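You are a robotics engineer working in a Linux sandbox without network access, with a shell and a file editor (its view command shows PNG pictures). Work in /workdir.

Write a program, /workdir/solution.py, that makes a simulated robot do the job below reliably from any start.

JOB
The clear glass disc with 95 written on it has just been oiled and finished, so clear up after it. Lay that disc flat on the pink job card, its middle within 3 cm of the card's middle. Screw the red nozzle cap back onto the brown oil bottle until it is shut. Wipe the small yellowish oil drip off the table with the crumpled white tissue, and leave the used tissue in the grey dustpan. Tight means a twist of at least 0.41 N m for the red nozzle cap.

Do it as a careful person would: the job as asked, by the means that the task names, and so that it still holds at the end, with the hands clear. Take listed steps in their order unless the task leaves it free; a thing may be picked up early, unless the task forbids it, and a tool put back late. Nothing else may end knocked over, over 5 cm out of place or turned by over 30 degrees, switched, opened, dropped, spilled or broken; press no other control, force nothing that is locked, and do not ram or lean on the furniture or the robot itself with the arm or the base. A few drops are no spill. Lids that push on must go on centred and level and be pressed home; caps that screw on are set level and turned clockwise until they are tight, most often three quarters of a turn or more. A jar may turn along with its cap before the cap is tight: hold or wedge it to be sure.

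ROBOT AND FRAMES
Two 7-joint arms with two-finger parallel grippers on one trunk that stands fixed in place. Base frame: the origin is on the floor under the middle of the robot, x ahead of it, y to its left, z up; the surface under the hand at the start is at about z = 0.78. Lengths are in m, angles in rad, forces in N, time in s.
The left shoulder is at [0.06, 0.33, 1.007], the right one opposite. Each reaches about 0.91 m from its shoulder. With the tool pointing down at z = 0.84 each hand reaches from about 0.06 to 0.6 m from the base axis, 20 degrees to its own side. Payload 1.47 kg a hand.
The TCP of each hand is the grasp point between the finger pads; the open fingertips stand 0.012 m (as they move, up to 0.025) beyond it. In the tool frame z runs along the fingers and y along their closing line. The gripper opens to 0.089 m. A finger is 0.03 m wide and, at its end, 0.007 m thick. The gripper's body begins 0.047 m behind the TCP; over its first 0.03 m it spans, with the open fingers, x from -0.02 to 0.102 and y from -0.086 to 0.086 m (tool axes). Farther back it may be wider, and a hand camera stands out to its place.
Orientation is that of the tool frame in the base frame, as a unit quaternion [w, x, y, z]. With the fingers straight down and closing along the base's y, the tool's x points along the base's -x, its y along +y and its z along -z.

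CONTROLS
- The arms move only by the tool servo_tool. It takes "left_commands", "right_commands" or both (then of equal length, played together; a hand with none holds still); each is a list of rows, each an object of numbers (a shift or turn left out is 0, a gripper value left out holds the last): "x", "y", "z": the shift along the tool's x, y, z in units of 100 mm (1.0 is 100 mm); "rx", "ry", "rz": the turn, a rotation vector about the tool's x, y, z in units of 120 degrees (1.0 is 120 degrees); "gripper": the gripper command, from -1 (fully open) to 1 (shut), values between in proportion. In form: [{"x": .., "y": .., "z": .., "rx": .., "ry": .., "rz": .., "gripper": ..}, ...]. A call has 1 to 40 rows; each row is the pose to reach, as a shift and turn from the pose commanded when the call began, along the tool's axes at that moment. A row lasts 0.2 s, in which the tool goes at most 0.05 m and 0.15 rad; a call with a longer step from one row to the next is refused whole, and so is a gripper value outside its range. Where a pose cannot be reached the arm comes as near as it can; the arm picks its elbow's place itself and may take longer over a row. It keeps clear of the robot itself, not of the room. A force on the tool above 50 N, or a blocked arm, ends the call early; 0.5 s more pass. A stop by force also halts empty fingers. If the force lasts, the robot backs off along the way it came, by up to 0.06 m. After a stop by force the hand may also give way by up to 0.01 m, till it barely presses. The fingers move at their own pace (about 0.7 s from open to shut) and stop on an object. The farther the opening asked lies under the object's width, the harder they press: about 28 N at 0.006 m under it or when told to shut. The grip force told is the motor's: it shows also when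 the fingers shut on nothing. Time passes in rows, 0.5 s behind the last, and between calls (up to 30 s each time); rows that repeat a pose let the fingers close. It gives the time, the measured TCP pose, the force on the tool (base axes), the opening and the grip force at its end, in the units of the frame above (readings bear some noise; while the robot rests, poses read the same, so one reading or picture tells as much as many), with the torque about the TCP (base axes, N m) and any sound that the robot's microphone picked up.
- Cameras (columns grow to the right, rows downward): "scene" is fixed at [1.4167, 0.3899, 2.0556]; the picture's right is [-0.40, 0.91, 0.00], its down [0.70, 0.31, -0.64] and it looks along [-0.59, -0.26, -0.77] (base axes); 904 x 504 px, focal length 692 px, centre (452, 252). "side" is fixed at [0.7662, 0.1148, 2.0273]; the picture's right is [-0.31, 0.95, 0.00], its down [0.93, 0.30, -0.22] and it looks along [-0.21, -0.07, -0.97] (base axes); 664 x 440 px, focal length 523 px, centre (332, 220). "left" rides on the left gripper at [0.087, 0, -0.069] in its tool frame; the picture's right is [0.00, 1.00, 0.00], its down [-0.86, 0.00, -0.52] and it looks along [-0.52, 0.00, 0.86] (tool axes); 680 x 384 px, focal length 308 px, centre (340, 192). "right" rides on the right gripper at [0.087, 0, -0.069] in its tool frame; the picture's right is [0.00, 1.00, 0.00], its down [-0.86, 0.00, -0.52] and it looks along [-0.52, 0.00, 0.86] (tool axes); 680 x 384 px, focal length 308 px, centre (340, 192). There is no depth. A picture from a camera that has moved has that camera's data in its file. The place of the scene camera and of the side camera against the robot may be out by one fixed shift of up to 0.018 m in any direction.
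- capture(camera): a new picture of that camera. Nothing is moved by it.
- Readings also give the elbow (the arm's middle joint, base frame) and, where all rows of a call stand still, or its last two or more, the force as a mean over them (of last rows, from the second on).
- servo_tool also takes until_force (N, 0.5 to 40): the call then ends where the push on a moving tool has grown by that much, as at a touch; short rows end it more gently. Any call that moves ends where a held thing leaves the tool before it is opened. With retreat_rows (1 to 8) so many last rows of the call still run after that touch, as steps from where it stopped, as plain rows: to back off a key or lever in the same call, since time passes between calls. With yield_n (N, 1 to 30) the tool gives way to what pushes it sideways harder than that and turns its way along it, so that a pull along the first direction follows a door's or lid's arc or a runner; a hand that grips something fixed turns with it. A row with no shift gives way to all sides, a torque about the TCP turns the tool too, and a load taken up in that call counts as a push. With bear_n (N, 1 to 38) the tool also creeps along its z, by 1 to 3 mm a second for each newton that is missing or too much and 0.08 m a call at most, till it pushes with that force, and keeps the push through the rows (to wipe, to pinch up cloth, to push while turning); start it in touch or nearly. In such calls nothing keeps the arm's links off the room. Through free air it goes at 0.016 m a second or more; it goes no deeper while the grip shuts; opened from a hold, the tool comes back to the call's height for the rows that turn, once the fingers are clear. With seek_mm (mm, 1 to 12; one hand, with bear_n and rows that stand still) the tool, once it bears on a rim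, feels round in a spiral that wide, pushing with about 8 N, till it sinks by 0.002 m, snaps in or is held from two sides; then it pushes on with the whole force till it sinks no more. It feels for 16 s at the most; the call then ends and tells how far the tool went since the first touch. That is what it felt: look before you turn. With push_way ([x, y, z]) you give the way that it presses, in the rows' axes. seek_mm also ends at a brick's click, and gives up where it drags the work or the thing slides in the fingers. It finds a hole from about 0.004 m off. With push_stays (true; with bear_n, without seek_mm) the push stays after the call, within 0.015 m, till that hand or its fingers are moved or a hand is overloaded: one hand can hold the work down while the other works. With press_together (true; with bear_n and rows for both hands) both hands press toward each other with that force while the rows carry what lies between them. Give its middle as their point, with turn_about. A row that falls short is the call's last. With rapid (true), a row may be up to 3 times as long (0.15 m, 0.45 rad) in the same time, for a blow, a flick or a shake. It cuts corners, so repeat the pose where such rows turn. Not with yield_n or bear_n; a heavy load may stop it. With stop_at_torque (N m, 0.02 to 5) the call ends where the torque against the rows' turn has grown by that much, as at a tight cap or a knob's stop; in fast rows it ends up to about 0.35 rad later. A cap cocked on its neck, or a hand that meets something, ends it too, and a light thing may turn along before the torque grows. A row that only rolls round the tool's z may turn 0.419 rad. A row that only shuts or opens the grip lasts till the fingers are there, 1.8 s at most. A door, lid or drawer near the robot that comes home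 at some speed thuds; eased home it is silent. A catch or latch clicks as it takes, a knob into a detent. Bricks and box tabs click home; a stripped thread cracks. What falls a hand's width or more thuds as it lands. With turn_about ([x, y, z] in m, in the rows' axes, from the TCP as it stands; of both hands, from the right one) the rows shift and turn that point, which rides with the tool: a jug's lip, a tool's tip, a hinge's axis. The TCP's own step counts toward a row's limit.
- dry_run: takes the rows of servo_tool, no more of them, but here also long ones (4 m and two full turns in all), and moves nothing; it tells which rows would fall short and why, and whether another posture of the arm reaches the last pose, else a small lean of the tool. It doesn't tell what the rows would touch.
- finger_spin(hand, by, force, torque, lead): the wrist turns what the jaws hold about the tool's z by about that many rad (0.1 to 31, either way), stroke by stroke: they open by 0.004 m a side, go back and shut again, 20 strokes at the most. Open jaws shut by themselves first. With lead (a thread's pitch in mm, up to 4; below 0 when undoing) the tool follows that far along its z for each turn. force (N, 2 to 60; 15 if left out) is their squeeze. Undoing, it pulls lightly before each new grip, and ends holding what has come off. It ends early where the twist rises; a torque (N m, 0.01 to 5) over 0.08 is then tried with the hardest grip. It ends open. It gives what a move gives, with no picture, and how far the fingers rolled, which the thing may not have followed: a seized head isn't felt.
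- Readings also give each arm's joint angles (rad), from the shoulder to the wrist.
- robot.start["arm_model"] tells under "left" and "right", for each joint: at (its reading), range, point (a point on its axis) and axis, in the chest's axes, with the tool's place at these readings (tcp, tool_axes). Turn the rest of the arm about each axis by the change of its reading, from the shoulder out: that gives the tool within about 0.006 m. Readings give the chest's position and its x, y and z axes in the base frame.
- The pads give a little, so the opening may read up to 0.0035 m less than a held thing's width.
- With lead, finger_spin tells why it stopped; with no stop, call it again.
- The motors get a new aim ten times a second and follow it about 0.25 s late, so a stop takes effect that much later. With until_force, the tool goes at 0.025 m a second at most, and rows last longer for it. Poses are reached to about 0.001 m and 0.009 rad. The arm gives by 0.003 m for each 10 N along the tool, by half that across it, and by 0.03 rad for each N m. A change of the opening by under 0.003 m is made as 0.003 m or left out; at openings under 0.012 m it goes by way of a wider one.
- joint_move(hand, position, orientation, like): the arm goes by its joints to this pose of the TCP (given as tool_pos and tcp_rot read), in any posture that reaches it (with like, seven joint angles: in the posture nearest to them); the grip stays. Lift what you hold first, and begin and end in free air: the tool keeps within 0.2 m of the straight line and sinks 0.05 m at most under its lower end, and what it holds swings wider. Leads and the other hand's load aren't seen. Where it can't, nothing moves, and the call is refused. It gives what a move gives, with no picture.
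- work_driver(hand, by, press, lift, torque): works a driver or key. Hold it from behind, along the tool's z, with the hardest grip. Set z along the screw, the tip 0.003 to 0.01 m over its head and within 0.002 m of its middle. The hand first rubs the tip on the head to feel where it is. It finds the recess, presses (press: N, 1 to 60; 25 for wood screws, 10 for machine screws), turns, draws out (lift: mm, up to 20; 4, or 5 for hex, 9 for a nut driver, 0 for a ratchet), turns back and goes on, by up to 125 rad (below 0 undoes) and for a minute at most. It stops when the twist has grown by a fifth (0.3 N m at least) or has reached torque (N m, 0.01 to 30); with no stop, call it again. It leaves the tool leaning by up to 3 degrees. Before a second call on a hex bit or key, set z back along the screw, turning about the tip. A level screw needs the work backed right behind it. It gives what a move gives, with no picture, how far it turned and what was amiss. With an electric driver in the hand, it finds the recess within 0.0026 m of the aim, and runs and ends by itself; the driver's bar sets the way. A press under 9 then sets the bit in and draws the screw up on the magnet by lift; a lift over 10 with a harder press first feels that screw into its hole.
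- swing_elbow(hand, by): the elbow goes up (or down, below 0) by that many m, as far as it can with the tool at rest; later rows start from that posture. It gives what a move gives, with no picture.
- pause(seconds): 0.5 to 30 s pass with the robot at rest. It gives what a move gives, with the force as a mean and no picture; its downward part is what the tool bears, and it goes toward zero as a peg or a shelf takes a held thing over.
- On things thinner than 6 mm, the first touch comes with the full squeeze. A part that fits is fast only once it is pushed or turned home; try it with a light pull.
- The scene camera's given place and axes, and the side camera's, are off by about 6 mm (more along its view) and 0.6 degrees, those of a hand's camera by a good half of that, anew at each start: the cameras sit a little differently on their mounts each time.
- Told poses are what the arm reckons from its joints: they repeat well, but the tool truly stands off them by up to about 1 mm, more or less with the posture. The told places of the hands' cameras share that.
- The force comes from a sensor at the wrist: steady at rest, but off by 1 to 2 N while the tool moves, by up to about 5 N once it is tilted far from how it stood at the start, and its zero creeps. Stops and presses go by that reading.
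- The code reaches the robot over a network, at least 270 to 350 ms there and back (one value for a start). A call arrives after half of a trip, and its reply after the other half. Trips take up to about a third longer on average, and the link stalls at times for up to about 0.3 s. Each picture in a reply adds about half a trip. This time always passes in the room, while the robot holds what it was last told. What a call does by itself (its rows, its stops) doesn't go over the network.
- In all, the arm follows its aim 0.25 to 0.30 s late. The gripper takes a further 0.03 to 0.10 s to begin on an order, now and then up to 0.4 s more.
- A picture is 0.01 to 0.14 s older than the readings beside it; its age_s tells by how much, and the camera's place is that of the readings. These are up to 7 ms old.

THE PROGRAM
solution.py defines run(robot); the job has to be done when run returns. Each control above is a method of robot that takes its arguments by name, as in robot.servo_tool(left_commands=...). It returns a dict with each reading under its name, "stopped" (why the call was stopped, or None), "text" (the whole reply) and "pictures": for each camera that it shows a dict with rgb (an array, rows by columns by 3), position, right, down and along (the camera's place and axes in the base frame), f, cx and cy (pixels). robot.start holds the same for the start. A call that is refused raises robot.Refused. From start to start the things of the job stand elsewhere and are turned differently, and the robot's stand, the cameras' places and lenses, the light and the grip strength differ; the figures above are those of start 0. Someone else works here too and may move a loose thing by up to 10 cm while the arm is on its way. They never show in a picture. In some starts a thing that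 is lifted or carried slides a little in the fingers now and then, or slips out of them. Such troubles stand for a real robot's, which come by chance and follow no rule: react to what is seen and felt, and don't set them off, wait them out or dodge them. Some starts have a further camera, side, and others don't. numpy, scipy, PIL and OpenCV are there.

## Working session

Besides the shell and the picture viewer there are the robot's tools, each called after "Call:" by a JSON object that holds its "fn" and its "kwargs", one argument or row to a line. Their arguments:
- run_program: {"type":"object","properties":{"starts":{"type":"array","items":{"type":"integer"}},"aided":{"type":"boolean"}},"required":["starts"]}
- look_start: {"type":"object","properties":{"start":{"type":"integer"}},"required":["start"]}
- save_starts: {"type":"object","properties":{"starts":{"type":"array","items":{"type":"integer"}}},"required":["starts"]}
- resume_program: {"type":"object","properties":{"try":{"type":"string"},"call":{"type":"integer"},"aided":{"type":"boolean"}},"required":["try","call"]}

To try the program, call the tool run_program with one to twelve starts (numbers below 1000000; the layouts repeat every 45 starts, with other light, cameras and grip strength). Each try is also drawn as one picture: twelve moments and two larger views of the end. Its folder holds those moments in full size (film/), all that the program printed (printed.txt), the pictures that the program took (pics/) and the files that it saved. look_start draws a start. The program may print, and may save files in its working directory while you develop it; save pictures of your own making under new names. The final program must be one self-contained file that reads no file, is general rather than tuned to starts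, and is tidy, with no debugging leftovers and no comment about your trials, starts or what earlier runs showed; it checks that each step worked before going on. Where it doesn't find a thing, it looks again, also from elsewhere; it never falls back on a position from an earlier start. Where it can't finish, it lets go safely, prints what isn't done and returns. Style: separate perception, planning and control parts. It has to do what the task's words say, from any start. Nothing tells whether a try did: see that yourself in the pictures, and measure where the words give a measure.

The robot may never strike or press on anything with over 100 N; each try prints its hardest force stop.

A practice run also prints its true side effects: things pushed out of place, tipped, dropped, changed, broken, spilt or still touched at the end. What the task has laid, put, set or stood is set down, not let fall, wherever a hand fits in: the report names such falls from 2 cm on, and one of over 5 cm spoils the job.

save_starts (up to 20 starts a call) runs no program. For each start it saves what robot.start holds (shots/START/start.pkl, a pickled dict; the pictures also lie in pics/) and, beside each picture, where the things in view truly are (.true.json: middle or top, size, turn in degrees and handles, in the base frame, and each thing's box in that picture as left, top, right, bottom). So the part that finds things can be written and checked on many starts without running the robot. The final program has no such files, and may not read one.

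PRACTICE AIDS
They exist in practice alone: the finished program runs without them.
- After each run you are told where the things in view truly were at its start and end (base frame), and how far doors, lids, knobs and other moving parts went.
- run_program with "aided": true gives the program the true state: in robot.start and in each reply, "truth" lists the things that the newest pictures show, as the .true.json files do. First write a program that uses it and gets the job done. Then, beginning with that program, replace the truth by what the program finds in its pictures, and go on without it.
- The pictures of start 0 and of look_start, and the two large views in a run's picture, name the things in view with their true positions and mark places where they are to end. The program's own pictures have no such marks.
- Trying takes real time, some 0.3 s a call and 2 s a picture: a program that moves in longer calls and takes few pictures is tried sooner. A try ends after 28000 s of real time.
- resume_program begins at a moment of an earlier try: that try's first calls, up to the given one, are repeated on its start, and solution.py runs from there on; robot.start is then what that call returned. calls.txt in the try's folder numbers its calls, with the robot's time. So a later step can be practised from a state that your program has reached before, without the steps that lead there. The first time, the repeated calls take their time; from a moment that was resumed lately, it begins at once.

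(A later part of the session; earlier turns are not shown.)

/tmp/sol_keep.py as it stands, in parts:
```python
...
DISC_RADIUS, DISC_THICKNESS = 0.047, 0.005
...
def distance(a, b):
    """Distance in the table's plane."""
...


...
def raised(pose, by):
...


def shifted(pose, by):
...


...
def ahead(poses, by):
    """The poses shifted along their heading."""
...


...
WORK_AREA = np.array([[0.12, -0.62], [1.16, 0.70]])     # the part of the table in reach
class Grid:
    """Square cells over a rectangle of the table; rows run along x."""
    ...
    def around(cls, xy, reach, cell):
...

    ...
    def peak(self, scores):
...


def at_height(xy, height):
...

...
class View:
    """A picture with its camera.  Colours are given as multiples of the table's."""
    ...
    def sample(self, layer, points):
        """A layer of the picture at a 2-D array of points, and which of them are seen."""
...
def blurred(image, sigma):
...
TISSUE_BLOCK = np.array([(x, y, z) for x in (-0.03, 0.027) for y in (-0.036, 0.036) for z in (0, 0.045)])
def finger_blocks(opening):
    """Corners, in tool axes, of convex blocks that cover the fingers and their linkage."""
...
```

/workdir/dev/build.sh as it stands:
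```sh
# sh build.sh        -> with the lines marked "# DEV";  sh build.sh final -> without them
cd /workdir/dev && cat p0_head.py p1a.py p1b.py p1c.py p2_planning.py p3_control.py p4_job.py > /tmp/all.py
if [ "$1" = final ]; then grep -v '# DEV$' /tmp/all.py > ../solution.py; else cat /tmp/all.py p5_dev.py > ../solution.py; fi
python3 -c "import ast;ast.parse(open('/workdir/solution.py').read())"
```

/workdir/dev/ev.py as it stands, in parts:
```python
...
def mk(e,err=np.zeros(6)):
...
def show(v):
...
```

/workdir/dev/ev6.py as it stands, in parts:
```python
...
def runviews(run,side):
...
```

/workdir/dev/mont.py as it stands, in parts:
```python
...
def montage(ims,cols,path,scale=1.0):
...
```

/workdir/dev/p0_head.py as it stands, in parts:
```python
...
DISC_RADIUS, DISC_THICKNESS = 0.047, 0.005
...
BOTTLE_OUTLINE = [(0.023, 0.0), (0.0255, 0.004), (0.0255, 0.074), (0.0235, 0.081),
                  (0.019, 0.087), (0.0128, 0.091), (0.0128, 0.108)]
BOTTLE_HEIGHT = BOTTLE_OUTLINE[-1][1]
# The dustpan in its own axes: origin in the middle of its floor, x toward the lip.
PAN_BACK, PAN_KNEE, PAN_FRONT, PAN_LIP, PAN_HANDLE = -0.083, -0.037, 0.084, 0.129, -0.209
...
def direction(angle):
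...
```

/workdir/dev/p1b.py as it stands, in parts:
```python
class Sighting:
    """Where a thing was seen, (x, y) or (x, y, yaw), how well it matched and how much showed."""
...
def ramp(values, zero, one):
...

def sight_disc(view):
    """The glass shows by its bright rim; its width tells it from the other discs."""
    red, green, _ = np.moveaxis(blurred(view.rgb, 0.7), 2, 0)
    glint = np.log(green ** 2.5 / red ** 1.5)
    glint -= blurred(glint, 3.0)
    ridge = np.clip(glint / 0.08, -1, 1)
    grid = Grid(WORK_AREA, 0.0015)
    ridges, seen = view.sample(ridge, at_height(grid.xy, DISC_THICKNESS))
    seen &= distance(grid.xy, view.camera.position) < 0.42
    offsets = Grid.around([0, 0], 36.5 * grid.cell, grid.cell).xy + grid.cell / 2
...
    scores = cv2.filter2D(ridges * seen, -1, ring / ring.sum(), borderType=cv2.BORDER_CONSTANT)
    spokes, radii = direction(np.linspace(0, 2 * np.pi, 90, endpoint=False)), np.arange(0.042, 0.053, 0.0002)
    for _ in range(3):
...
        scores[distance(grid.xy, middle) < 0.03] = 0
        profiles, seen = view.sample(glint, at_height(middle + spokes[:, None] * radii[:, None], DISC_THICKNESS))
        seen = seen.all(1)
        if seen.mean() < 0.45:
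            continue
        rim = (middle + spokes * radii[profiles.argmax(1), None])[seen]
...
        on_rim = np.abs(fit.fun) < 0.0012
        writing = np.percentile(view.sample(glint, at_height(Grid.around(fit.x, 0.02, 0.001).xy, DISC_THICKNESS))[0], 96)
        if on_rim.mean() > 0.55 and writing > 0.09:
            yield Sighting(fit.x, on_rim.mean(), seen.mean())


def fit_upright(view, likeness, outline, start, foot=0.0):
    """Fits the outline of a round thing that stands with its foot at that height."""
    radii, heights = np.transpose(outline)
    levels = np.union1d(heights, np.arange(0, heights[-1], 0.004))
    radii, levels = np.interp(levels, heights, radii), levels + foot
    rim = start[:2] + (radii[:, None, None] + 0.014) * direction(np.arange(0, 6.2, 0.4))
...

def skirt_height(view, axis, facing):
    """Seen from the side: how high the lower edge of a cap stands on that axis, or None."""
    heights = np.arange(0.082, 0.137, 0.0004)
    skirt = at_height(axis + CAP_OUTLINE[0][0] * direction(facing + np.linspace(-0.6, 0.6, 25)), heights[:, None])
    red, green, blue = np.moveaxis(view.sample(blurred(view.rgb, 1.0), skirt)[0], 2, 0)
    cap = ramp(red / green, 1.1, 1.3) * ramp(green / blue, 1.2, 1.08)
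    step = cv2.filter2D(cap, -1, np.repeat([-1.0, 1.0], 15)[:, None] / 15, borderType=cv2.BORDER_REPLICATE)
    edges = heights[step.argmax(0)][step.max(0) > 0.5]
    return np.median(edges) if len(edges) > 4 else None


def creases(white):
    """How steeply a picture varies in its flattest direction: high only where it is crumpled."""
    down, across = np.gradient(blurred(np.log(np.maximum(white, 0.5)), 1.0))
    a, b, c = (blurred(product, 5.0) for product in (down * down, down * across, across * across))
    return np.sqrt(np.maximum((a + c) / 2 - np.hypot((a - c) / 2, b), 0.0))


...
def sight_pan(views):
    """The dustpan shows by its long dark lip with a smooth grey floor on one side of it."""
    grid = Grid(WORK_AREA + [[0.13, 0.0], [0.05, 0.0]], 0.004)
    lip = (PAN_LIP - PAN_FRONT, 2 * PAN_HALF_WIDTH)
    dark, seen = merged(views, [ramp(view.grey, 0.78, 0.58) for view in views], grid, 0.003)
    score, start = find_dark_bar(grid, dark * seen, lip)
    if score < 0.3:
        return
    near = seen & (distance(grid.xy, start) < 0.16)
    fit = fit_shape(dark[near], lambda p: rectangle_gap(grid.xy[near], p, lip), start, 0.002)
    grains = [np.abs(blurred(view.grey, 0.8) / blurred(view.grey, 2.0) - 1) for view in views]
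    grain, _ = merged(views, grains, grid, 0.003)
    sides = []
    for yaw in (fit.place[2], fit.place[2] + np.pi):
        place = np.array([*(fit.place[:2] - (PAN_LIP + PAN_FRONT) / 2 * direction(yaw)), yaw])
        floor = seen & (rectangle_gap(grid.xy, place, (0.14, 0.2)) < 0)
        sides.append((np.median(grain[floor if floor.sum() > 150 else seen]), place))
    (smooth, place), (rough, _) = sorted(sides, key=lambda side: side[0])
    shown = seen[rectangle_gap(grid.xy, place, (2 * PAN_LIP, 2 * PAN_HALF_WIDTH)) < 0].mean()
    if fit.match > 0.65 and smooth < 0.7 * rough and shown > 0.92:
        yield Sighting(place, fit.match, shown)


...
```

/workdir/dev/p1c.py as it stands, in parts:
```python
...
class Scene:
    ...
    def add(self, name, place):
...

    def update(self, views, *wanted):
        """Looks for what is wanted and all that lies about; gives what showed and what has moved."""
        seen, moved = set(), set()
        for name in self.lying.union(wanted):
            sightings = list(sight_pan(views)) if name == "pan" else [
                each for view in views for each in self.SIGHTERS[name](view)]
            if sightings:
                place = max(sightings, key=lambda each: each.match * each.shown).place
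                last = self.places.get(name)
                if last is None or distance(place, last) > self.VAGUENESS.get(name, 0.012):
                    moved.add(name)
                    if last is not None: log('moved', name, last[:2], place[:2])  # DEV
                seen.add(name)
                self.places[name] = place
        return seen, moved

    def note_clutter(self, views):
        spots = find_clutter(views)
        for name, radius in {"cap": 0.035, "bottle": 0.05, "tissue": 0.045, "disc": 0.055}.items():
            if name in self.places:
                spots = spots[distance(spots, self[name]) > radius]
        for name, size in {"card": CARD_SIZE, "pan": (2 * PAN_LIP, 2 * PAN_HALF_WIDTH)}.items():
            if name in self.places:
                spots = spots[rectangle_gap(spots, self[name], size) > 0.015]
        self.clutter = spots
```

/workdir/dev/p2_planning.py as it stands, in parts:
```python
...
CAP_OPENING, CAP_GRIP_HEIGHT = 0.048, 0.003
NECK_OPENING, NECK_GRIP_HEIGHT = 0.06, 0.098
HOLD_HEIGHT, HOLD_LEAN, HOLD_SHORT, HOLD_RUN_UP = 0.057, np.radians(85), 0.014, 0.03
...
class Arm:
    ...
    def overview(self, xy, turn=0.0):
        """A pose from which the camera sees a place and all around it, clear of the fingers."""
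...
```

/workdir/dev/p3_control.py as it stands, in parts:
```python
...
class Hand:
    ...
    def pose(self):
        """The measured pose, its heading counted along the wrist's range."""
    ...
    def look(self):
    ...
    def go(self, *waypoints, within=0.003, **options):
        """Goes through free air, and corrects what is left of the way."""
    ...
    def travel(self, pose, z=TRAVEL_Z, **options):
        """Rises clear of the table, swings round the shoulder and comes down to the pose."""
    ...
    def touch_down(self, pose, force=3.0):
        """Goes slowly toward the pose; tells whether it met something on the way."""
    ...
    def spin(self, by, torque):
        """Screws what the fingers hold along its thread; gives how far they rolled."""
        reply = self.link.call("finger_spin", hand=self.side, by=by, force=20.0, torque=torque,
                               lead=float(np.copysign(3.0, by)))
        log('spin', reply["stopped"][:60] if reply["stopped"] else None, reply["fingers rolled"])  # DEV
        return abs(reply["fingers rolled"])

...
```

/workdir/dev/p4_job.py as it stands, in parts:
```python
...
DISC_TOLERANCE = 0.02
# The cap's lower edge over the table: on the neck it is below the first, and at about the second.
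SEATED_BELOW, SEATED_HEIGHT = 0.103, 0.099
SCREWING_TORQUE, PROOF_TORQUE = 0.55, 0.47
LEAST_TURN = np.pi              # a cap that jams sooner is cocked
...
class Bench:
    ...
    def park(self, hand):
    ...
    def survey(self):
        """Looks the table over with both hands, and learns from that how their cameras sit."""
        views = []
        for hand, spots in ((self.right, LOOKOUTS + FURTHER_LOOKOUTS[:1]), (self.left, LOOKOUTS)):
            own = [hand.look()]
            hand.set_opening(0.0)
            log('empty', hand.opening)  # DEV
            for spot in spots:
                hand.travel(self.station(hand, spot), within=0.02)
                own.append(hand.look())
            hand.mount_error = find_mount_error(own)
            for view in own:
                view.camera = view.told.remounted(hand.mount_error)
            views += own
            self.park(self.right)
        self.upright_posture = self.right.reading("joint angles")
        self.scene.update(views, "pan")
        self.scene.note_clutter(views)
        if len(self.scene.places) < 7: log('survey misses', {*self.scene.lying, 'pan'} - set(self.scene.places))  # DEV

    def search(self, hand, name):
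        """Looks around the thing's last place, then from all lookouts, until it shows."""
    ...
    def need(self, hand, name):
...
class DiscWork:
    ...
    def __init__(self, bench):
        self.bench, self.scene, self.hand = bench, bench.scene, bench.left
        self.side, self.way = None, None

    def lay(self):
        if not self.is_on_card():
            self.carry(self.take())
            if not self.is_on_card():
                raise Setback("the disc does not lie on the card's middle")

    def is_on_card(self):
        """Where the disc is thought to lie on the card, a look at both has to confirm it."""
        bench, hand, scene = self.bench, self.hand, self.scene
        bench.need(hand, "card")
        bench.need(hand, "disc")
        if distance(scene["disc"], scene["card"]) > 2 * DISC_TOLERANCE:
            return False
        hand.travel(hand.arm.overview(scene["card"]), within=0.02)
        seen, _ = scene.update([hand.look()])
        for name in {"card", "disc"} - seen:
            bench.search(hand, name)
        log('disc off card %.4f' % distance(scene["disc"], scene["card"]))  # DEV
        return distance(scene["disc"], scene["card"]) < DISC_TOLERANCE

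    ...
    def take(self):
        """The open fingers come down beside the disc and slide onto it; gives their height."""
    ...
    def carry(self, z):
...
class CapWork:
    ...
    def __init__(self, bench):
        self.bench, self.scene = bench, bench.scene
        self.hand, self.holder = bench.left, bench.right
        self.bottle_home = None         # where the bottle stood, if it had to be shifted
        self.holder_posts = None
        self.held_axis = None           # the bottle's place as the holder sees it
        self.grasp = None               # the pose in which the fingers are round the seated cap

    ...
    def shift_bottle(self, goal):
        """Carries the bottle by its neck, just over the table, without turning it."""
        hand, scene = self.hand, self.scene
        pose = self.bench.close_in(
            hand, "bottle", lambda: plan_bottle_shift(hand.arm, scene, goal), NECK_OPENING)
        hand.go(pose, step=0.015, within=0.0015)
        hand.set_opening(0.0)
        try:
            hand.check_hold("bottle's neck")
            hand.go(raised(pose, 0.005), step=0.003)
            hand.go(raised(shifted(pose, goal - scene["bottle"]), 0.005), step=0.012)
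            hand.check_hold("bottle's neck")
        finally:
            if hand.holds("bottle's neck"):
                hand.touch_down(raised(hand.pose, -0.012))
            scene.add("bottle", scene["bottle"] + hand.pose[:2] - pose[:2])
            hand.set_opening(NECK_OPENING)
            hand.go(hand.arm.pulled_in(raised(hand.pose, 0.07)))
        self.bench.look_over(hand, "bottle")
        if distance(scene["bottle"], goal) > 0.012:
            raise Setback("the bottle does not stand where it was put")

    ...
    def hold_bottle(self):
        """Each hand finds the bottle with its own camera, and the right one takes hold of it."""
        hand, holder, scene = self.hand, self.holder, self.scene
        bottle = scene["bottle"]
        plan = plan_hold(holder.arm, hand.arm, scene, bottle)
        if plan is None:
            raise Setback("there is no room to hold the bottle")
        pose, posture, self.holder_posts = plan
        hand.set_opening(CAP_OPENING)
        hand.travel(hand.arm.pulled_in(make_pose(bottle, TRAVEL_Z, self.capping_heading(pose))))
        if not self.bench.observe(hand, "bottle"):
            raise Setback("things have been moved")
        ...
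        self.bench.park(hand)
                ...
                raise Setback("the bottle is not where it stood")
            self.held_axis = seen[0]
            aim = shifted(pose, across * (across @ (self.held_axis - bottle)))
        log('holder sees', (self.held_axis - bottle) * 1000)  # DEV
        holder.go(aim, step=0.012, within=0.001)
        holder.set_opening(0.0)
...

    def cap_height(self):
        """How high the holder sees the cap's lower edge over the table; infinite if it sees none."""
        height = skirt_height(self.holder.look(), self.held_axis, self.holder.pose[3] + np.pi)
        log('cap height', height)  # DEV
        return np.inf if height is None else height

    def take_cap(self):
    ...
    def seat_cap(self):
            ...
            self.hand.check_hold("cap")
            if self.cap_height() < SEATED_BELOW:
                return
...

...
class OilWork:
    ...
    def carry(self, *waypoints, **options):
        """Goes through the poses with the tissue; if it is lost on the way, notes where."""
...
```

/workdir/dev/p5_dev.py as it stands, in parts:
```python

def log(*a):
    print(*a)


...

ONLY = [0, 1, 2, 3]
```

Call:
{"fn": "resume_program", "kwargs": {
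  "try": "020_start107",
  "call": 46,
  "aided": true
}}

```text
start 107: the program ran to its end; ended at 103 s after 9 calls; force stops 0; side effects: none; picture: runs/021_start107/film.png
truly, at the start (base frame, m): seamed glass disc middle [0.348, 0.009, 0.782], turned 29.0 degrees; job card middle [0.365, 0.206, 0.781], turned -47.0 degrees; oil bottle middle [0.599, 0.311, 0.834], turned 129.0 degrees; crumpled tissue middle [0.534, -0.35, 0.796], its own corners [[0.505, -0.325, 0.78], [0.511, -0.379, 0.792], [0.556, -0.37, 0.78], [0.56, -0.34, 0.79]], 26% lying open; dustpan top [0.954, -0.209, 0.785], turned 180.0 degrees; red nozzle cap middle [0.54, 0.24, 0.802], turned -90.0 degrees; curled sandpaper middle [0.621, -0.182, 0.801], its own corners [[0.658, -0.207, 0.83], [0.583, -0.16, 0.83], [0.592, -0.144, 0.81], [0.667, -0.19, 0.809]], 36% lying open
truly, at the end (base frame, m): seamed glass disc middle [0.365, 0.204, 0.785], turned 29.0 degrees; job card middle [0.365, 0.206, 0.781], turned -47.0 degrees; oil bottle middle [0.572, 0.359, 0.834], turned 132.0 degrees; crumpled tissue middle [0.534, -0.35, 0.796], its own corners [[0.505, -0.325, 0.78], [0.511, -0.379, 0.792], [0.556, -0.37, 0.78], [0.56, -0.34, 0.79]], 26% lying open; dustpan top [0.954, -0.209, 0.785], turned 180.0 degrees; red nozzle cap middle [0.54, 0.24, 0.802], turned -90.0 degrees; paint marker middle [0.76, 0.56, 0.789], turned -15.0 degrees; raw glass disc middle [0.67, 0.714, 0.792], turned -10.0 degrees; raw glass disc middle [0.67, 0.717, 0.787], turned -50.0 degrees; raw glass disc middle [0.67, 0.72, 0.782], turned -90.0 degrees; curled sandpaper middle [0.909, 0.106, 0.804], its own corners [[0.951, 0.152, 0.83], [0.869, 0.057, 0.83], [0.856, 0.069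, 0.809], [0.938, 0.163, 0.809]], 32% lying open
gripped [ 0.5999  0.3091  0.899  -0.038   0.0001] 0.0244 [ 0.4 -0.4  0.2] [0.599, 0.31, 0.834] 1
lifted [ 0.5997  0.3093  0.9042 -0.038   0.0001] 0.0244 [ 0.1  0.2 -0.7] [0.599, 0.31, 0.84] 1
carried [ 0.5656  0.3688  0.9053 -0.04   -0.0001] 0.0248 [ 0.6 -1.9  1.7] [0.57, 0.364, 0.836] 7
down [ 0.565   0.3695  0.9053 -0.038   0.    ] 0.0248 [ 0.4 -0.9  1.3] [0.57, 0.365, 0.836] 6
open [ 0.5652  0.3694  0.9052 -0.038  -0.002 ] 0.0601 [0.2 0.  0.4] [0.572, 0.359, 0.834] 0
```

```bash
cd /workdir/dev; python3 - <<'EOF'
s=open('p1b.py').read()
a=s.index('def skirt_height'); b=s.index('def creases')
s=s[:a]+'''def cap_foot_height(view, axis, heading):
    """Seen from the side: how high a cap over that axis stands, judged by its nozzle's shoulder."""
    step = 0.0004
    heights, across = np.arange(0.108, 0.14, step), np.arange(-0.02, 0.02, step)
    plane = at_height(axis + across[:, None] * direction(heading + np.pi / 2), heights[:, None])
    red, green, blue = np.moveaxis(view.sample(blurred(view.rgb, 1.0), plane)[0], 2, 0)
    widths = step * (ramp(red / green, 1.15, 1.5) * ramp(green / blue, 1.45, 1.25)).sum(1)
    return heights[0] + step * ramp(widths, 0.012, 0.016).sum() - CAP_SHOULDER


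'''+s[b:]
open('p1b.py','w').write(s)
s=open('p0_head.py').read()
s=s.replace('''BOTTLE_HEIGHT = BOTTLE_OUTLINE[-1][1]
''','''CAP_SHOULDER, BOTTLE_HEIGHT = 0.022, BOTTLE_OUTLINE[-1][1]
''')
open('p0_head.py','w').write(s)
EOF
grep -n "def sight_disc" -A32 p1b.py | tail -14; cat > ev7.py <<'EOF'
from ev6 import *
src=open('p1b.py').read().replace("        if on_rim.mean() > 0.55 and writing > 0.09:","        if on_rim.mean() > 0.4 and writing > 0.09: print('   ',fit.x,'%.2f %.2f %.2f'%(on_rim.mean(),seen.mean(),writing), np.percentile(view.sample(view.grey, at_height(Grid.around(fit.x, 0.03, 0.001).xy, DISC_THICKNESS))[0],[10,50]))\n        if on_rim.mean() > 0.55 and writing > 0.09:")
exec(src)
for run in ['../runs/020_start114','../runs/020_start101']:
    V,err=runviews(run,'left')
    for f,p,pos,R in V:
        print(f[-12:],end=''); list(sight_disc(mk(dict(pic=p,pos=pos,axes=R,opening=.05),err)))
    print()
EOF
python3 ev7.py
```

```text
84-            continue
85-        rim = (middle + spokes * radii[profiles.argmax(1), None])[seen]
86-        fit = least_squares(lambda xy: distance(rim, xy) - DISC_RADIUS, middle, loss="cauchy", f_scale=0.0005)
87-        on_rim = np.abs(fit.fun) < 0.0012
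88-        writing = np.percentile(view.sample(glint, at_height(Grid.around(fit.x, 0.02, 0.001).xy, DISC_THICKNESS))[0], 96)
89-        if on_rim.mean() > 0.55 and writing > 0.09:
90-            yield Sighting(fit.x, on_rim.mean(), seen.mean())
91-
92-
93-def fit_upright(view, likeness, outline, start, foot=0.0):
94-    """Fits the outline of a round thing that stands with its foot at that height."""
95-    radii, heights = np.transpose(outline)
96-    levels = np.union1d(heights, np.arange(0, heights[-1], 0.004))
97-    radii, levels = np.interp(levels, heights, radii), levels + foot
015_left.png    [ 0.273  -0.0143] 1.00 0.61 0.24 [0.8068 0.8673]
018_left.png    [ 0.2733 -0.0145] 1.00 0.82 0.27 [0.8337 0.8949]
021_left.png023_left.png028_left.png    [ 0.2732 -0.0154] 1.00 1.00 0.28 [0.8589 0.9214]
030_left.png    [ 0.2725 -0.0164] 0.88 0.91 0.23 [0.8749 0.9428]
046_left.png    [0.2295 0.4087] 0.99 1.00 0.37 [1.0198 1.1022]
049_left.png051_left.png055_left.png071_left.png    [0.6579 0.1271] 0.65 0.48 0.35 [0.2804 0.3741]
073_left.png    [0.6579 0.1272] 0.47 0.48 0.37 [0.2837 0.3741]
075_left.png081_left.png
015_left.png    [0.2724 0.0651] 1.00 0.57 0.22 [0.8365 0.9121]
018_left.png    [0.2726 0.0651] 1.00 1.00 0.27 [0.8705 0.947 ]
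021_left.png    [0.2734 0.065 ] 1.00 0.70 0.27 [0.8141 0.8862]
    [0.3606 0.5672] 0.47 0.57 0.55 [0.145  0.2619]
023_left.png    [0.5435 0.0474] 0.54 0.51 0.62 [0.3357 0.4559]
027_left.png    [0.2734 0.0653] 1.00 0.83 0.27 [0.8433 0.9107]
030_left.png    [0.2738 0.064 ] 0.88 0.82 0.22 [0.8537 0.9194]
044_left.png    [0.307  0.3648] 1.00 1.00 0.38 [0.9761 1.1139]
047_left.png049_left.png053_left.png    [0.5354 0.0611] 0.42 1.00 0.32 [0.2878 0.4087]
069_left.png071_left.png077_left.png    [0.4547 0.2889] 0.42 0.48 0.25 [0.1703 0.3127]
```

```bash
cd /workdir/dev; python3 - <<'EOF'
s=open('p1b.py').read()
a=s.index('def sight_disc'); b=s.index('def fit_upright')
s=s[:a]+'''def sight_disc(view):
    """Clear glass shows by its bright rim; width and writing tell this disc from the others."""
    red, green, _ = np.moveaxis(blurred(view.rgb, 0.7), 2, 0)
    glint = np.log(green ** 2.5 / red ** 1.5)
    glint -= blurred(glint, 3.0)
    grid = Grid(WORK_AREA, 0.0015)
    ridges, seen = view.sample(np.clip(glint / 0.08, -1, 1), at_height(grid.xy, DISC_THICKNESS))
    seen &= distance(grid.xy, view.camera.position) < 0.42
    offsets = Grid.around([0, 0], 36.5 * grid.cell, grid.cell).xy + grid.cell / 2
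    ring = (np.abs(np.linalg.norm(offsets, axis=2) - DISC_RADIUS) < 0.0009).astype(np.float32)
    scores = cv2.filter2D(ridges * seen, -1, ring / ring.sum(), borderType=cv2.BORDER_CONSTANT)
    spokes = direction(np.linspace(0, 2 * np.pi, 90, endpoint=False))
    radii = DISC_RADIUS + np.arange(-0.005, 0.006, 0.0002)
    for _ in range(3):
        middle = grid.peak(scores)
        scores[distance(grid.xy, middle) < 0.03] = 0
        along_spokes = at_height(middle + spokes[:, None] * radii[:, None], DISC_THICKNESS)
        profiles, seen = view.sample(glint, along_spokes)
        seen = seen.all(1)
        if seen.mean() < 0.45:
            continue
        rim = (middle + spokes * radii[profiles.argmax(1), None])[seen]
        fit = least_squares(lambda xy: distance(rim, xy) - DISC_RADIUS, middle,
                            loss="cauchy", f_scale=0.0005)
        on_rim = (np.abs(fit.fun) < 0.0012).mean()
        face = at_height(Grid.around(fit.x, 0.02, 0.001).xy, DISC_THICKNESS)
        writing = np.percentile(view.sample(glint, face)[0], 96)
        grey, open_to_view = view.sample(view.grey, face)
        if on_rim > 0.6 and writing > 0.09 and (open_to_view & (grey > 0.5)).mean() > 0.5:
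            yield Sighting(fit.x, on_rim, seen.mean())


'''+s[b:]
open('p1b.py','w').write(s)

s=open('p1c.py').read()
a=s.index('    def update('); b=s.index('    def note_clutter')
s=s[:a]+'''    def update(self, views, *wanted):
        """Looks for what is wanted and all that lies about; gives what showed and what has moved."""
        seen, moved = set(), set()
        for name in self.lying.union(wanted):
            last = self.places.get(name)
            sightings = sight_pan(views) if name == "pan" else (
                each for view in views for each in self.SIGHTERS[name](view))
            sightings = [each for each in sightings if last is None or distance(each.place, last) < 0.15]
            if sightings:
                self.places[name] = max(sightings, key=lambda each: each.match * each.shown).place
                seen.add(name)
                if last is None or distance(self[name], last) > self.VAGUENESS.get(name, 0.012):
                    moved.add(name)
                    if last is not None: log('moved', name, last[:2], self[name][:2])  # DEV
        return seen, moved

'''+s[b:]
open('p1c.py','w').write(s)

s=open('p4_job.py').read()
def rep(a,b,n=1):
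    global s
    assert s.count(a)>=1,a
    s=s.replace(a,b)
rep('''        self.side, self.way = None, None

    def lay(self):
        if not self.is_on_card():
            self.carry(self.take())
''','''        self.side, self.way = None, None

    def lay(self):
        self.bench.need(self.hand, "card")
        if self.way is None or not self.is_on_card():
            self.carry(self.take())
''')
rep('''        """Where the disc is thought to lie on the card, a look at both has to confirm it."""
        bench, hand, scene = self.bench, self.hand, self.scene
        bench.need(hand, "card")
        bench.need(hand, "disc")
        if distance(scene["disc"], scene["card"]) > 2 * DISC_TOLERANCE:
            return False
        hand.travel(hand.arm.overview(scene["card"]), within=0.02)
        seen, _ = scene.update([hand.look()])
        for name in {"card", "disc"} - seen:
            bench.search(hand, name)
''','''        hand, scene = self.hand, self.scene
        hand.travel(hand.arm.overview(scene["card"]), within=0.02)
        seen, _ = scene.update([hand.look()])
        for name in {"card", "disc"} - seen:
            self.bench.search(hand, name)
''')
rep('''# The cap's lower edge over the table: on the neck it is below the first, and at about the second.
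SEATED_BELOW, SEATED_HEIGHT = 0.103, 0.099
''','''SEATED_HEIGHT = 0.099           # of the cap's lower edge, dropped over the neck but not yet turned
''')
rep('''        self.held_axis = None           # the bottle's place as the holder sees it
''','')
rep('''            self.held_axis = seen[0]
            aim = shifted(pose, across * (across @ (self.held_axis - bottle)))
        log('holder sees', (self.held_axis - bottle) * 1000)  # DEV
''','''            aim = shifted(pose, across * (across @ (seen[0] - bottle)))
''')
rep('''    def cap_height(self):
        """How high the holder sees the cap's lower edge over the table; infinite if it sees none."""
        height = skirt_height(self.holder.look(), self.held_axis, self.holder.pose[3] + np.pi)
        log('cap height', height)  # DEV
        return np.inf if height is None else height
''','''    def cap_is_down(self):
        """Whether the holder sees the cap over the neck, and not on its rim or missing."""
        hold = self.holder.pose
        height = cap_foot_height(self.holder.look(), ahead(hold, HOLD_SHORT)[:2], hold[3])
        log('cap height %.4f' % height, end='; ')  # DEV
        return SEATED_HEIGHT - 0.008 < height < SEATED_HEIGHT + 0.005
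''')
rep('self.cap_height() < SEATED_BELOW','self.cap_is_down()')
rep('''            hand.go(raised(pose, 0.005), step=0.003)
            hand.go(raised(shifted(pose, goal - scene["bottle"]), 0.005), step=0.012)
''','''            hand.go(raised(pose, BOTTLE_LIFT), step=0.005)
            hand.go(raised(shifted(pose, goal - scene["bottle"]), BOTTLE_LIFT), step=0.008)
''')
rep('hand.touch_down(raised(hand.pose, -0.012))','hand.touch_down(raised(hand.pose, -BOTTLE_LIFT - 0.007))')
rep('''            log('empty', hand.opening)  # DEV
''','')
rep('''            views += own
            self.park(self.right)
''','''            views += own
            if hand is self.right:
                self.park(hand)
''')
open('p4_job.py','w').write(s)
s=open('p2_planning.py').read()
rep('NECK_OPENING, NECK_GRIP_HEIGHT = 0.06, 0.098','NECK_OPENING, NECK_GRIP_HEIGHT, BOTTLE_LIFT = 0.06, 0.098, 0.013')
open('p2_planning.py','w').write(s)
s=open('p3_control.py').read()
rep('''log('spin', reply["stopped"][:60] if reply["stopped"] else None, reply["fingers rolled"])''','''log('spin', reply["stopped"][:30] if reply["stopped"] else None, reply["fingers rolled"], end='; ')''')
open('p3_control.py','w').write(s)
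s=open('p5_dev.py').read()
rep('def log(*a):\n    print(*a)','def log(*a, **k):\n    print(*a, **k)')
rep('ONLY = [0, 1, 2, 3]','ONLY = range(7)')
open('p5_dev.py','w').write(s)
EOF
sh build.sh; sed -n 1,40p ev2.py | head -50
```

```text
exec(open('ev.py').read())
from common import load
F={'job card':sight_card,'seamed glass disc':sight_disc,'red nozzle cap':sight_cap,'oil bottle':sight_bottle,'crumpled tissue':sight_tissue,'drip':sight_drip}
N={k:[0,0] for k in F}
for s in range(60):
    d,T=load(s); T['drip']={'centre':np.array(T['crumpled tissue']['centre'])+[-.155,.15,-.016]}
    for side in('left','right'):
        ax=Rotation.from_quat(np.roll(d[side+'_tcp_rot'],-1)).as_matrix()
        v=mk(dict(pic=d['pictures'][side],pos=np.array(d[side+'_tool_pos']),axes=ax,opening=d[side+'_grip_width']))
        for n,f in F.items():
            c=np.array(T[n]['centre']); r=list(f(v)); px=v.camera.project(c).astype(int)
            vis=60<=px[0]<620 and 45<=px[1]<220
            ok=[x for x in r if distance(x.place,c)<0.025]
            for x in r:
                if x not in ok: print('FP',s,side,n,np.round(x.place,3),round(float(x.quality),2),c)
            if vis:
                N[n][0]+=1; N[n][1]+=bool(ok)
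                if not ok: print('miss',s,side,n,px)
print(N)
```

Call:
{"fn": "run_program", "kwargs": {
  "starts": [119,120,121,123,126,131]
}}

```text
start 119: the program ran to its end; ended at 364 s after 135 calls; force stops 0; side effects: none; picture: runs/022_start119/film.png
truly, at the start (base frame, m): seamed glass disc middle [0.227, 0.118, 0.782], turned -123.0 degrees; job card middle [0.272, 0.498, 0.781], turned -179.0 degrees; oil bottle middle [0.409, -0.079, 0.834], turned -107.0 degrees; crumpled tissue middle [0.484, -0.3, 0.796], its own corners [[0.455, -0.275, 0.78], [0.461, -0.329, 0.792], [0.506, -0.32, 0.78], [0.51, -0.29, 0.79]], 26% lying open; dustpan top [0.836, -0.133, 0.785], turned 109.0 degrees; red nozzle cap middle [0.49, 0.29, 0.802], turned -90.0 degrees; curled sandpaper middle [0.571, -0.132, 0.801], its own corners [[0.608, -0.157, 0.83], [0.533, -0.11, 0.83], [0.542, -0.094, 0.81], [0.618, -0.14, 0.809]], 36% lying open
truly, at the end (base frame, m): seamed glass disc middle [0.271, 0.497, 0.785], turned -125.0 degrees; job card middle [0.272, 0.498, 0.781], turned -179.0 degrees; oil bottle middle [0.41, -0.078, 0.834], turned -106.0 degrees; crumpled tissue middle [0.817, -0.121, 0.789], its own corners [[0.79, -0.127, 0.79], [0.807, -0.141, 0.784], [0.85, -0.114, 0.786], [0.832, -0.104, 0.789]], 14% lying open; dustpan top [0.836, -0.133, 0.785], turned 109.0 degrees; half grindstone middle [0.601, -0.585, 0.796], turned -90.0 degrees; blue bottle cap middle [0.438, -0.91, 0.953], turned -70.0 degrees
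Setback: the left hand did not get there: stopped in row 23 (left hand): the held thing left the tool; the commanded pose is now the measured one.
moved disc [0.2588 0.3813] [0.2549 0.3466]
disc off card 0.1531
disc off card 0.0010
cap height 0.1082; cap height 0.0986; seated off [0.1918 2.7   ]
spin the twist at the wrist rose to 4.555; tight True 28.0
cap height 0.0963; tissue grip 0.0035
oil left (0.000428, array([ 0.3212, -0.131 ]))
oil left (0.0, array([ 0.3335, -0.1505]))
search used tissue
found used tissue [ 0.8163 -0.113 ]
in pan -0.04478373578843928
disc off card 0.0010
All done.

start 120: the program ran to its end; ended at 339 s after 141 calls; force stops 0; side effects: none; picture: runs/022_start120/film.png
truly, at the start (base frame, m): seamed glass disc middle [0.246, 0.166, 0.782], turned -6.0 degrees; job card middle [0.316, 0.406, 0.781], turned 152.0 degrees; oil bottle middle [0.609, 0.066, 0.834], turned -50.0 degrees; crumpled tissue middle [0.484, -0.3, 0.796], its own corners [[0.455, -0.275, 0.78], [0.461, -0.329, 0.792], [0.506, -0.32, 0.78], [0.51, -0.29, 0.79]], 26% lying open; dustpan top [0.922, -0.129, 0.785], turned 104.0 degrees; red nozzle cap middle [0.49, 0.29, 0.802], turned -90.0 degrees; curled sandpaper middle [0.571, -0.132, 0.801], its own corners [[0.608, -0.157, 0.83], [0.533, -0.11, 0.83], [0.542, -0.094, 0.81], [0.618, -0.14, 0.809]], 36% lying open
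truly, at the end (base frame, m): seamed glass disc middle [0.32, 0.403, 0.785], turned -5.0 degrees; job card middle [0.316, 0.406, 0.781], turned 152.0 degrees; oil bottle middle [0.608, 0.065, 0.834], turned -54.0 degrees; crumpled tissue middle [0.902, -0.114, 0.791], its own corners [[0.871, -0.099, 0.79], [0.886, -0.132, 0.787], [0.917, -0.113, 0.792], [0.911, -0.101, 0.79]], 15% lying open; dustpan top [0.922, -0.129, 0.785], turned 104.0 degrees; half grindstone middle [0.601, -0.585, 0.796], turned -90.0 degrees; blue bottle cap middle [0.438, -0.91, 0.953], turned -70.0 degrees
disc off card 0.0048
Setback: the left hand did not get there: stopped in row 8 (left hand): the held thing left the tool; the commanded pose is now the measured one.
moved cap [0.5043 0.2721] [0.4903 0.2807]
cap height 0.0989; seated off [-0.5701 -0.3461]
spin the twist at the wrist rose to 4.677; tight True 28.1
cap height 0.0960; tissue grip 0.0031
oil left (0.0, array([ 0.33 , -0.149]))
moved used tissue [ 0.8802 -0.1211] [ 0.9001 -0.1057]
in pan -0.042041605603808305
disc off card 0.0048
All done.

start 121: the program ran to its end; ended at 339 s after 130 calls; force stops 0; side effects: none; picture: runs/022_start121/film.png
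truly, at the start (base frame, m): seamed glass disc middle [0.379, -0.033, 0.782], turned 137.0 degrees; job card middle [0.235, 0.37, 0.781], turned -18.0 degrees; oil bottle middle [0.665, 0.039, 0.834], turned 46.0 degrees; crumpled tissue middle [0.484, -0.4, 0.796], its own corners [[0.455, -0.375, 0.78], [0.461, -0.429, 0.792], [0.506, -0.42, 0.78], [0.51, -0.39, 0.79]], 26% lying open; dustpan top [0.884, -0.281, 0.785], turned 5.0 degrees; curled sandpaper middle [0.571, -0.232, 0.801], its own corners [[0.608, -0.257, 0.83], [0.533, -0.21, 0.83], [0.542, -0.194, 0.81], [0.617, -0.24, 0.809]], 36% lying open; red nozzle cap middle [0.49, 0.19, 0.802], turned -90.0 degrees
truly, at the end (base frame, m): seamed glass disc middle [0.236, 0.363, 0.785], turned 137.0 degrees; job card middle [0.235, 0.37, 0.781], turned -18.0 degrees; oil bottle middle [0.664, 0.039, 0.834], turned 49.0 degrees; crumpled tissue middle [0.897, -0.272, 0.791], its own corners [[0.864, -0.279, 0.787], [0.888, -0.289, 0.789], [0.914, -0.265, 0.793], [0.906, -0.258, 0.79]], 14% lying open; dustpan top [0.884, -0.281, 0.785], turned 5.0 degrees; half grindstone middle [0.601, -0.685, 0.796], turned -90.0 degrees
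disc off card 0.0061
cap height 0.1083; cap height 0.0996; seated off [0.8442 3.7234]
spin the twist at the wrist rose to 4.398; tight True 27.5
cap height 0.0966; tissue grip 0.0031
oil left (0.0, array([ 0.331, -0.25 ]))
search pan
found pan [ 0.8898 -0.2822  0.0954]
moved used tissue [ 0.8759 -0.2822] [ 0.8971 -0.2677]
in pan -0.055739499501773745
disc off card 0.0060
All done.

start 123: the program ran to its end; ended at 331 s after 139 calls; force stops 0; side effects: none; picture: runs/022_start123/film.png
truly, at the start (base frame, m): seamed glass disc middle [0.34, 0.073, 0.782], turned -25.0 degrees; job card middle [0.241, 0.491, 0.781], turned -87.0 degrees; oil bottle middle [0.597, 0.36, 0.834], turned 36.0 degrees; crumpled tissue middle [0.484, -0.3, 0.796], its own corners [[0.455, -0.275, 0.78], [0.461, -0.329, 0.792], [0.506, -0.32, 0.78], [0.51, -0.29, 0.79]], 26% lying open; dustpan top [0.911, -0.157, 0.785], turned -90.0 degrees; curled sandpaper middle [0.571, -0.132, 0.801], its own corners [[0.608, -0.157, 0.83], [0.533, -0.11, 0.83], [0.542, -0.094, 0.81], [0.618, -0.14, 0.809]], 36% lying open; red nozzle cap middle [0.49, 0.29, 0.802], turned -90.0 degrees
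truly, at the end (base frame, m): seamed glass disc middle [0.241, 0.49, 0.785], turned -24.0 degrees; job card middle [0.241, 0.491, 0.781], turned -87.0 degrees; oil bottle middle [0.597, 0.359, 0.834], turned 38.0 degrees; crumpled tissue middle [0.92, -0.169, 0.789], its own corners [[0.889, -0.156, 0.791], [0.909, -0.195, 0.787], [0.941, -0.175, 0.792], [0.932, -0.156, 0.787]], 16% lying open; dustpan top [0.911, -0.157, 0.785], turned -90.0 degrees; red nozzle cap middle [0.597, 0.359, 0.898], turned -63.0 degrees; half grindstone middle [0.601, -0.585, 0.796], turned -90.0 degrees; blue bottle cap middle [0.438, -0.91, 0.953], turned -70.0 degrees
truly, parts that move: tape hook slides from 0 (shut) to 46 (open) mm: -0 at the start, -0 to -0 on the way, -0 at the end
disc off card 0.0005
cap height 0.0981; seated off [-0.0354  0.322 ]
spin the twist at the wrist rose to 4.049; tight True 27.9
cap height 0.0956; tissue grip 0.0024
oil left (0.0, array([ 0.3296, -0.1512]))
in pan -0.05527051914140925
disc off card 0.0005
All done.

start 126: the program ran to its end; ended at 617 s after 247 calls; force stops 0; side effects: none; picture: runs/022_start126/film.png
truly, at the start (base frame, m): seamed glass disc middle [0.288, 0.039, 0.782], turned -177.0 degrees; job card middle [0.281, 0.398, 0.781], turned -143.0 degrees; oil bottle middle [0.516, 0.42, 0.834], turned -139.0 degrees; crumpled tissue middle [0.484, -0.25, 0.796], its own corners [[0.455, -0.225, 0.78], [0.461, -0.279, 0.792], [0.506, -0.27, 0.78], [0.51, -0.24, 0.79]], 26% lying open; dustpan top [0.803, -0.168, 0.785], turned 176.0 degrees; red nozzle cap middle [0.49, 0.34, 0.802], turned -90.0 degrees; curled sandpaper middle [0.571, -0.082, 0.801], its own corners [[0.608, -0.107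, 0.83], [0.533, -0.06, 0.83], [0.542, -0.044, 0.81], [0.618, -0.09, 0.809]], 36% lying open
truly, at the end (base frame, m): seamed glass disc middle [0.28, 0.399, 0.785], turned -178.0 degrees; job card middle [0.281, 0.398, 0.781], turned -143.0 degrees; oil bottle middle [0.522, 0.422, 0.834], turned -136.0 degrees; crumpled tissue middle [0.627, -0.283, 0.786], its own corners [[0.594, -0.281, 0.785], [0.621, -0.304, 0.783], [0.634, -0.276, 0.783], [0.632, -0.267, 0.788]], 14% lying open; dustpan top [0.803, -0.168, 0.785], turned 176.0 degrees; red nozzle cap middle [0.522, 0.422, 0.898], turned 67.0 degrees; blue bottle cap middle [0.438, -0.86, 0.953], turned -70.0 degrees; half grindstone middle [0.601, -0.535, 0.796], turned -90.0 degrees; water bottle middle [0.438, -0.86, 0.869], turned -70.0 degrees
disc off card 0.0020
cap height 0.1071; cap height 0.0973; seated off [-0.5425 -3.3464]
spin the twist at the wrist rose to 4.485; tight True 27.8
cap height 0.0934; tissue grip 0.0029
oil left (0.0, array([ 0.33 , -0.101]))
search pan
Setback: the pan is nowhere to be seen.
search pan
Setback: the pan is nowhere to be seen.
search pan
Setback: the pan is nowhere to be seen.
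search pan
Setback: the pan is nowhere to be seen.
search pan
Setback: the pan is nowhere to be seen.
search used tissue
Setback: the right hand did not get there: stopped in row 12 (right hand): the held thing left the tool; the commanded pose is now the measured one.
Not done: leave the tissue in the dustpan; see that the disc is still on the card.

start 131: the program ran to its end; ended at 148 s after 65 calls; force stops 0; side effects: none; picture: runs/022_start131/film.png
truly, at the start (base frame, m): seamed glass disc middle [0.35, -0.017, 0.782], turned -49.0 degrees; job card middle [0.368, 0.177, 0.781], turned 1.0 degrees; oil bottle middle [0.393, 0.284, 0.834], turned 177.0 degrees; crumpled tissue middle [0.484, -0.35, 0.796], its own corners [[0.455, -0.325, 0.78], [0.461, -0.379, 0.792], [0.506, -0.37, 0.78], [0.51, -0.34, 0.79]], 26% lying open; dustpan top [0.963, -0.203, 0.785], turned -76.0 degrees; curled sandpaper middle [0.571, -0.182, 0.801], its own corners [[0.608, -0.207, 0.83], [0.533, -0.16, 0.83], [0.542, -0.144, 0.81], [0.617, -0.19, 0.809]], 36% lying open; red nozzle cap middle [0.49, 0.24, 0.802], turned -90.0 degrees
truly, at the end (base frame, m): seamed glass disc middle [0.37, 0.177, 0.785], turned -48.0 degrees; job card middle [0.368, 0.177, 0.781], turned 1.0 degrees; oil bottle middle [0.393, 0.284, 0.834], turned 177.0 degrees; crumpled tissue middle [0.484, -0.35, 0.796], its own corners [[0.455, -0.325, 0.78], [0.461, -0.379, 0.792], [0.506, -0.37, 0.78], [0.51, -0.34, 0.79]], 26% lying open; dustpan top [0.963, -0.203, 0.785], turned -76.0 degrees; half grindstone middle [0.601, -0.635, 0.796], turned -90.0 degrees; red nozzle cap middle [0.49, 0.24, 0.802], turned -90.0 degrees
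disc off card 0.0019
Setback: there is no place to hold the bottle.
Setback: there is no place to hold the bottle.
Setback: there is no place to hold the bottle.
Setback: there is no place to hold the bottle.
Setback: there is no place to hold the bottle.
Setback: there is no place to hold the bottle.
Not done: screw the cap onto the bottle; put the bottle back in its place; wipe the drip up; leave the tissue in the dustpan; see that the disc is still on the card.
```

```bash
cd /workdir/dev; cat > ev8.py <<'EOF'
from ev6 import *
exec(open('p1b.py').read().replace("    if fit.match > 0.65 and smooth","    print('  pan',place,'score %.2f match %.2f smooth %.4f rough %.4f shown %.2f'%(score,fit.match,smooth,rough,shown))\n    if fit.match > 0.65 and smooth"))
ims=[]
for run,a,b in [('../runs/022_start126',11,15),('../runs/022_start121',13,15)]:
    V,err=runviews(run,'right')
    for f,p,pos,R in V[a:b]:
        v=View(p,err,[pos+b@R.T for b in finger_blocks(.003)+[TISSUE_BLOCK]])
        print(f[-14:],len(list(sight_pan([v])))); ims.append(show(v))
montage(ims,3,'m.png',0.8)
EOF
python3 ev8.py
```

```text
  pan [ 0.3581 -0.5916  2.4476] score 0.42 match 0.82 smooth 0.0075 rough 0.0103 shown 0.92
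/142_right.png 0
  pan [ 0.4287 -0.5157  2.4486] score 0.60 match 0.83 smooth 0.0086 rough 0.0088 shown 0.56
/145_right.png 0
/158_right.png 0
  pan [ 0.7995 -0.1685  3.0796] score 0.50 match 0.94 smooth 0.0031 rough 0.0224 shown 0.91
/160_right.png 0
/124_right.png 0
  pan [ 0.889  -0.2804  0.0998] score 0.89 match 0.92 smooth 0.0056 rough 0.0169 shown 0.90
/126_right.png 0
```

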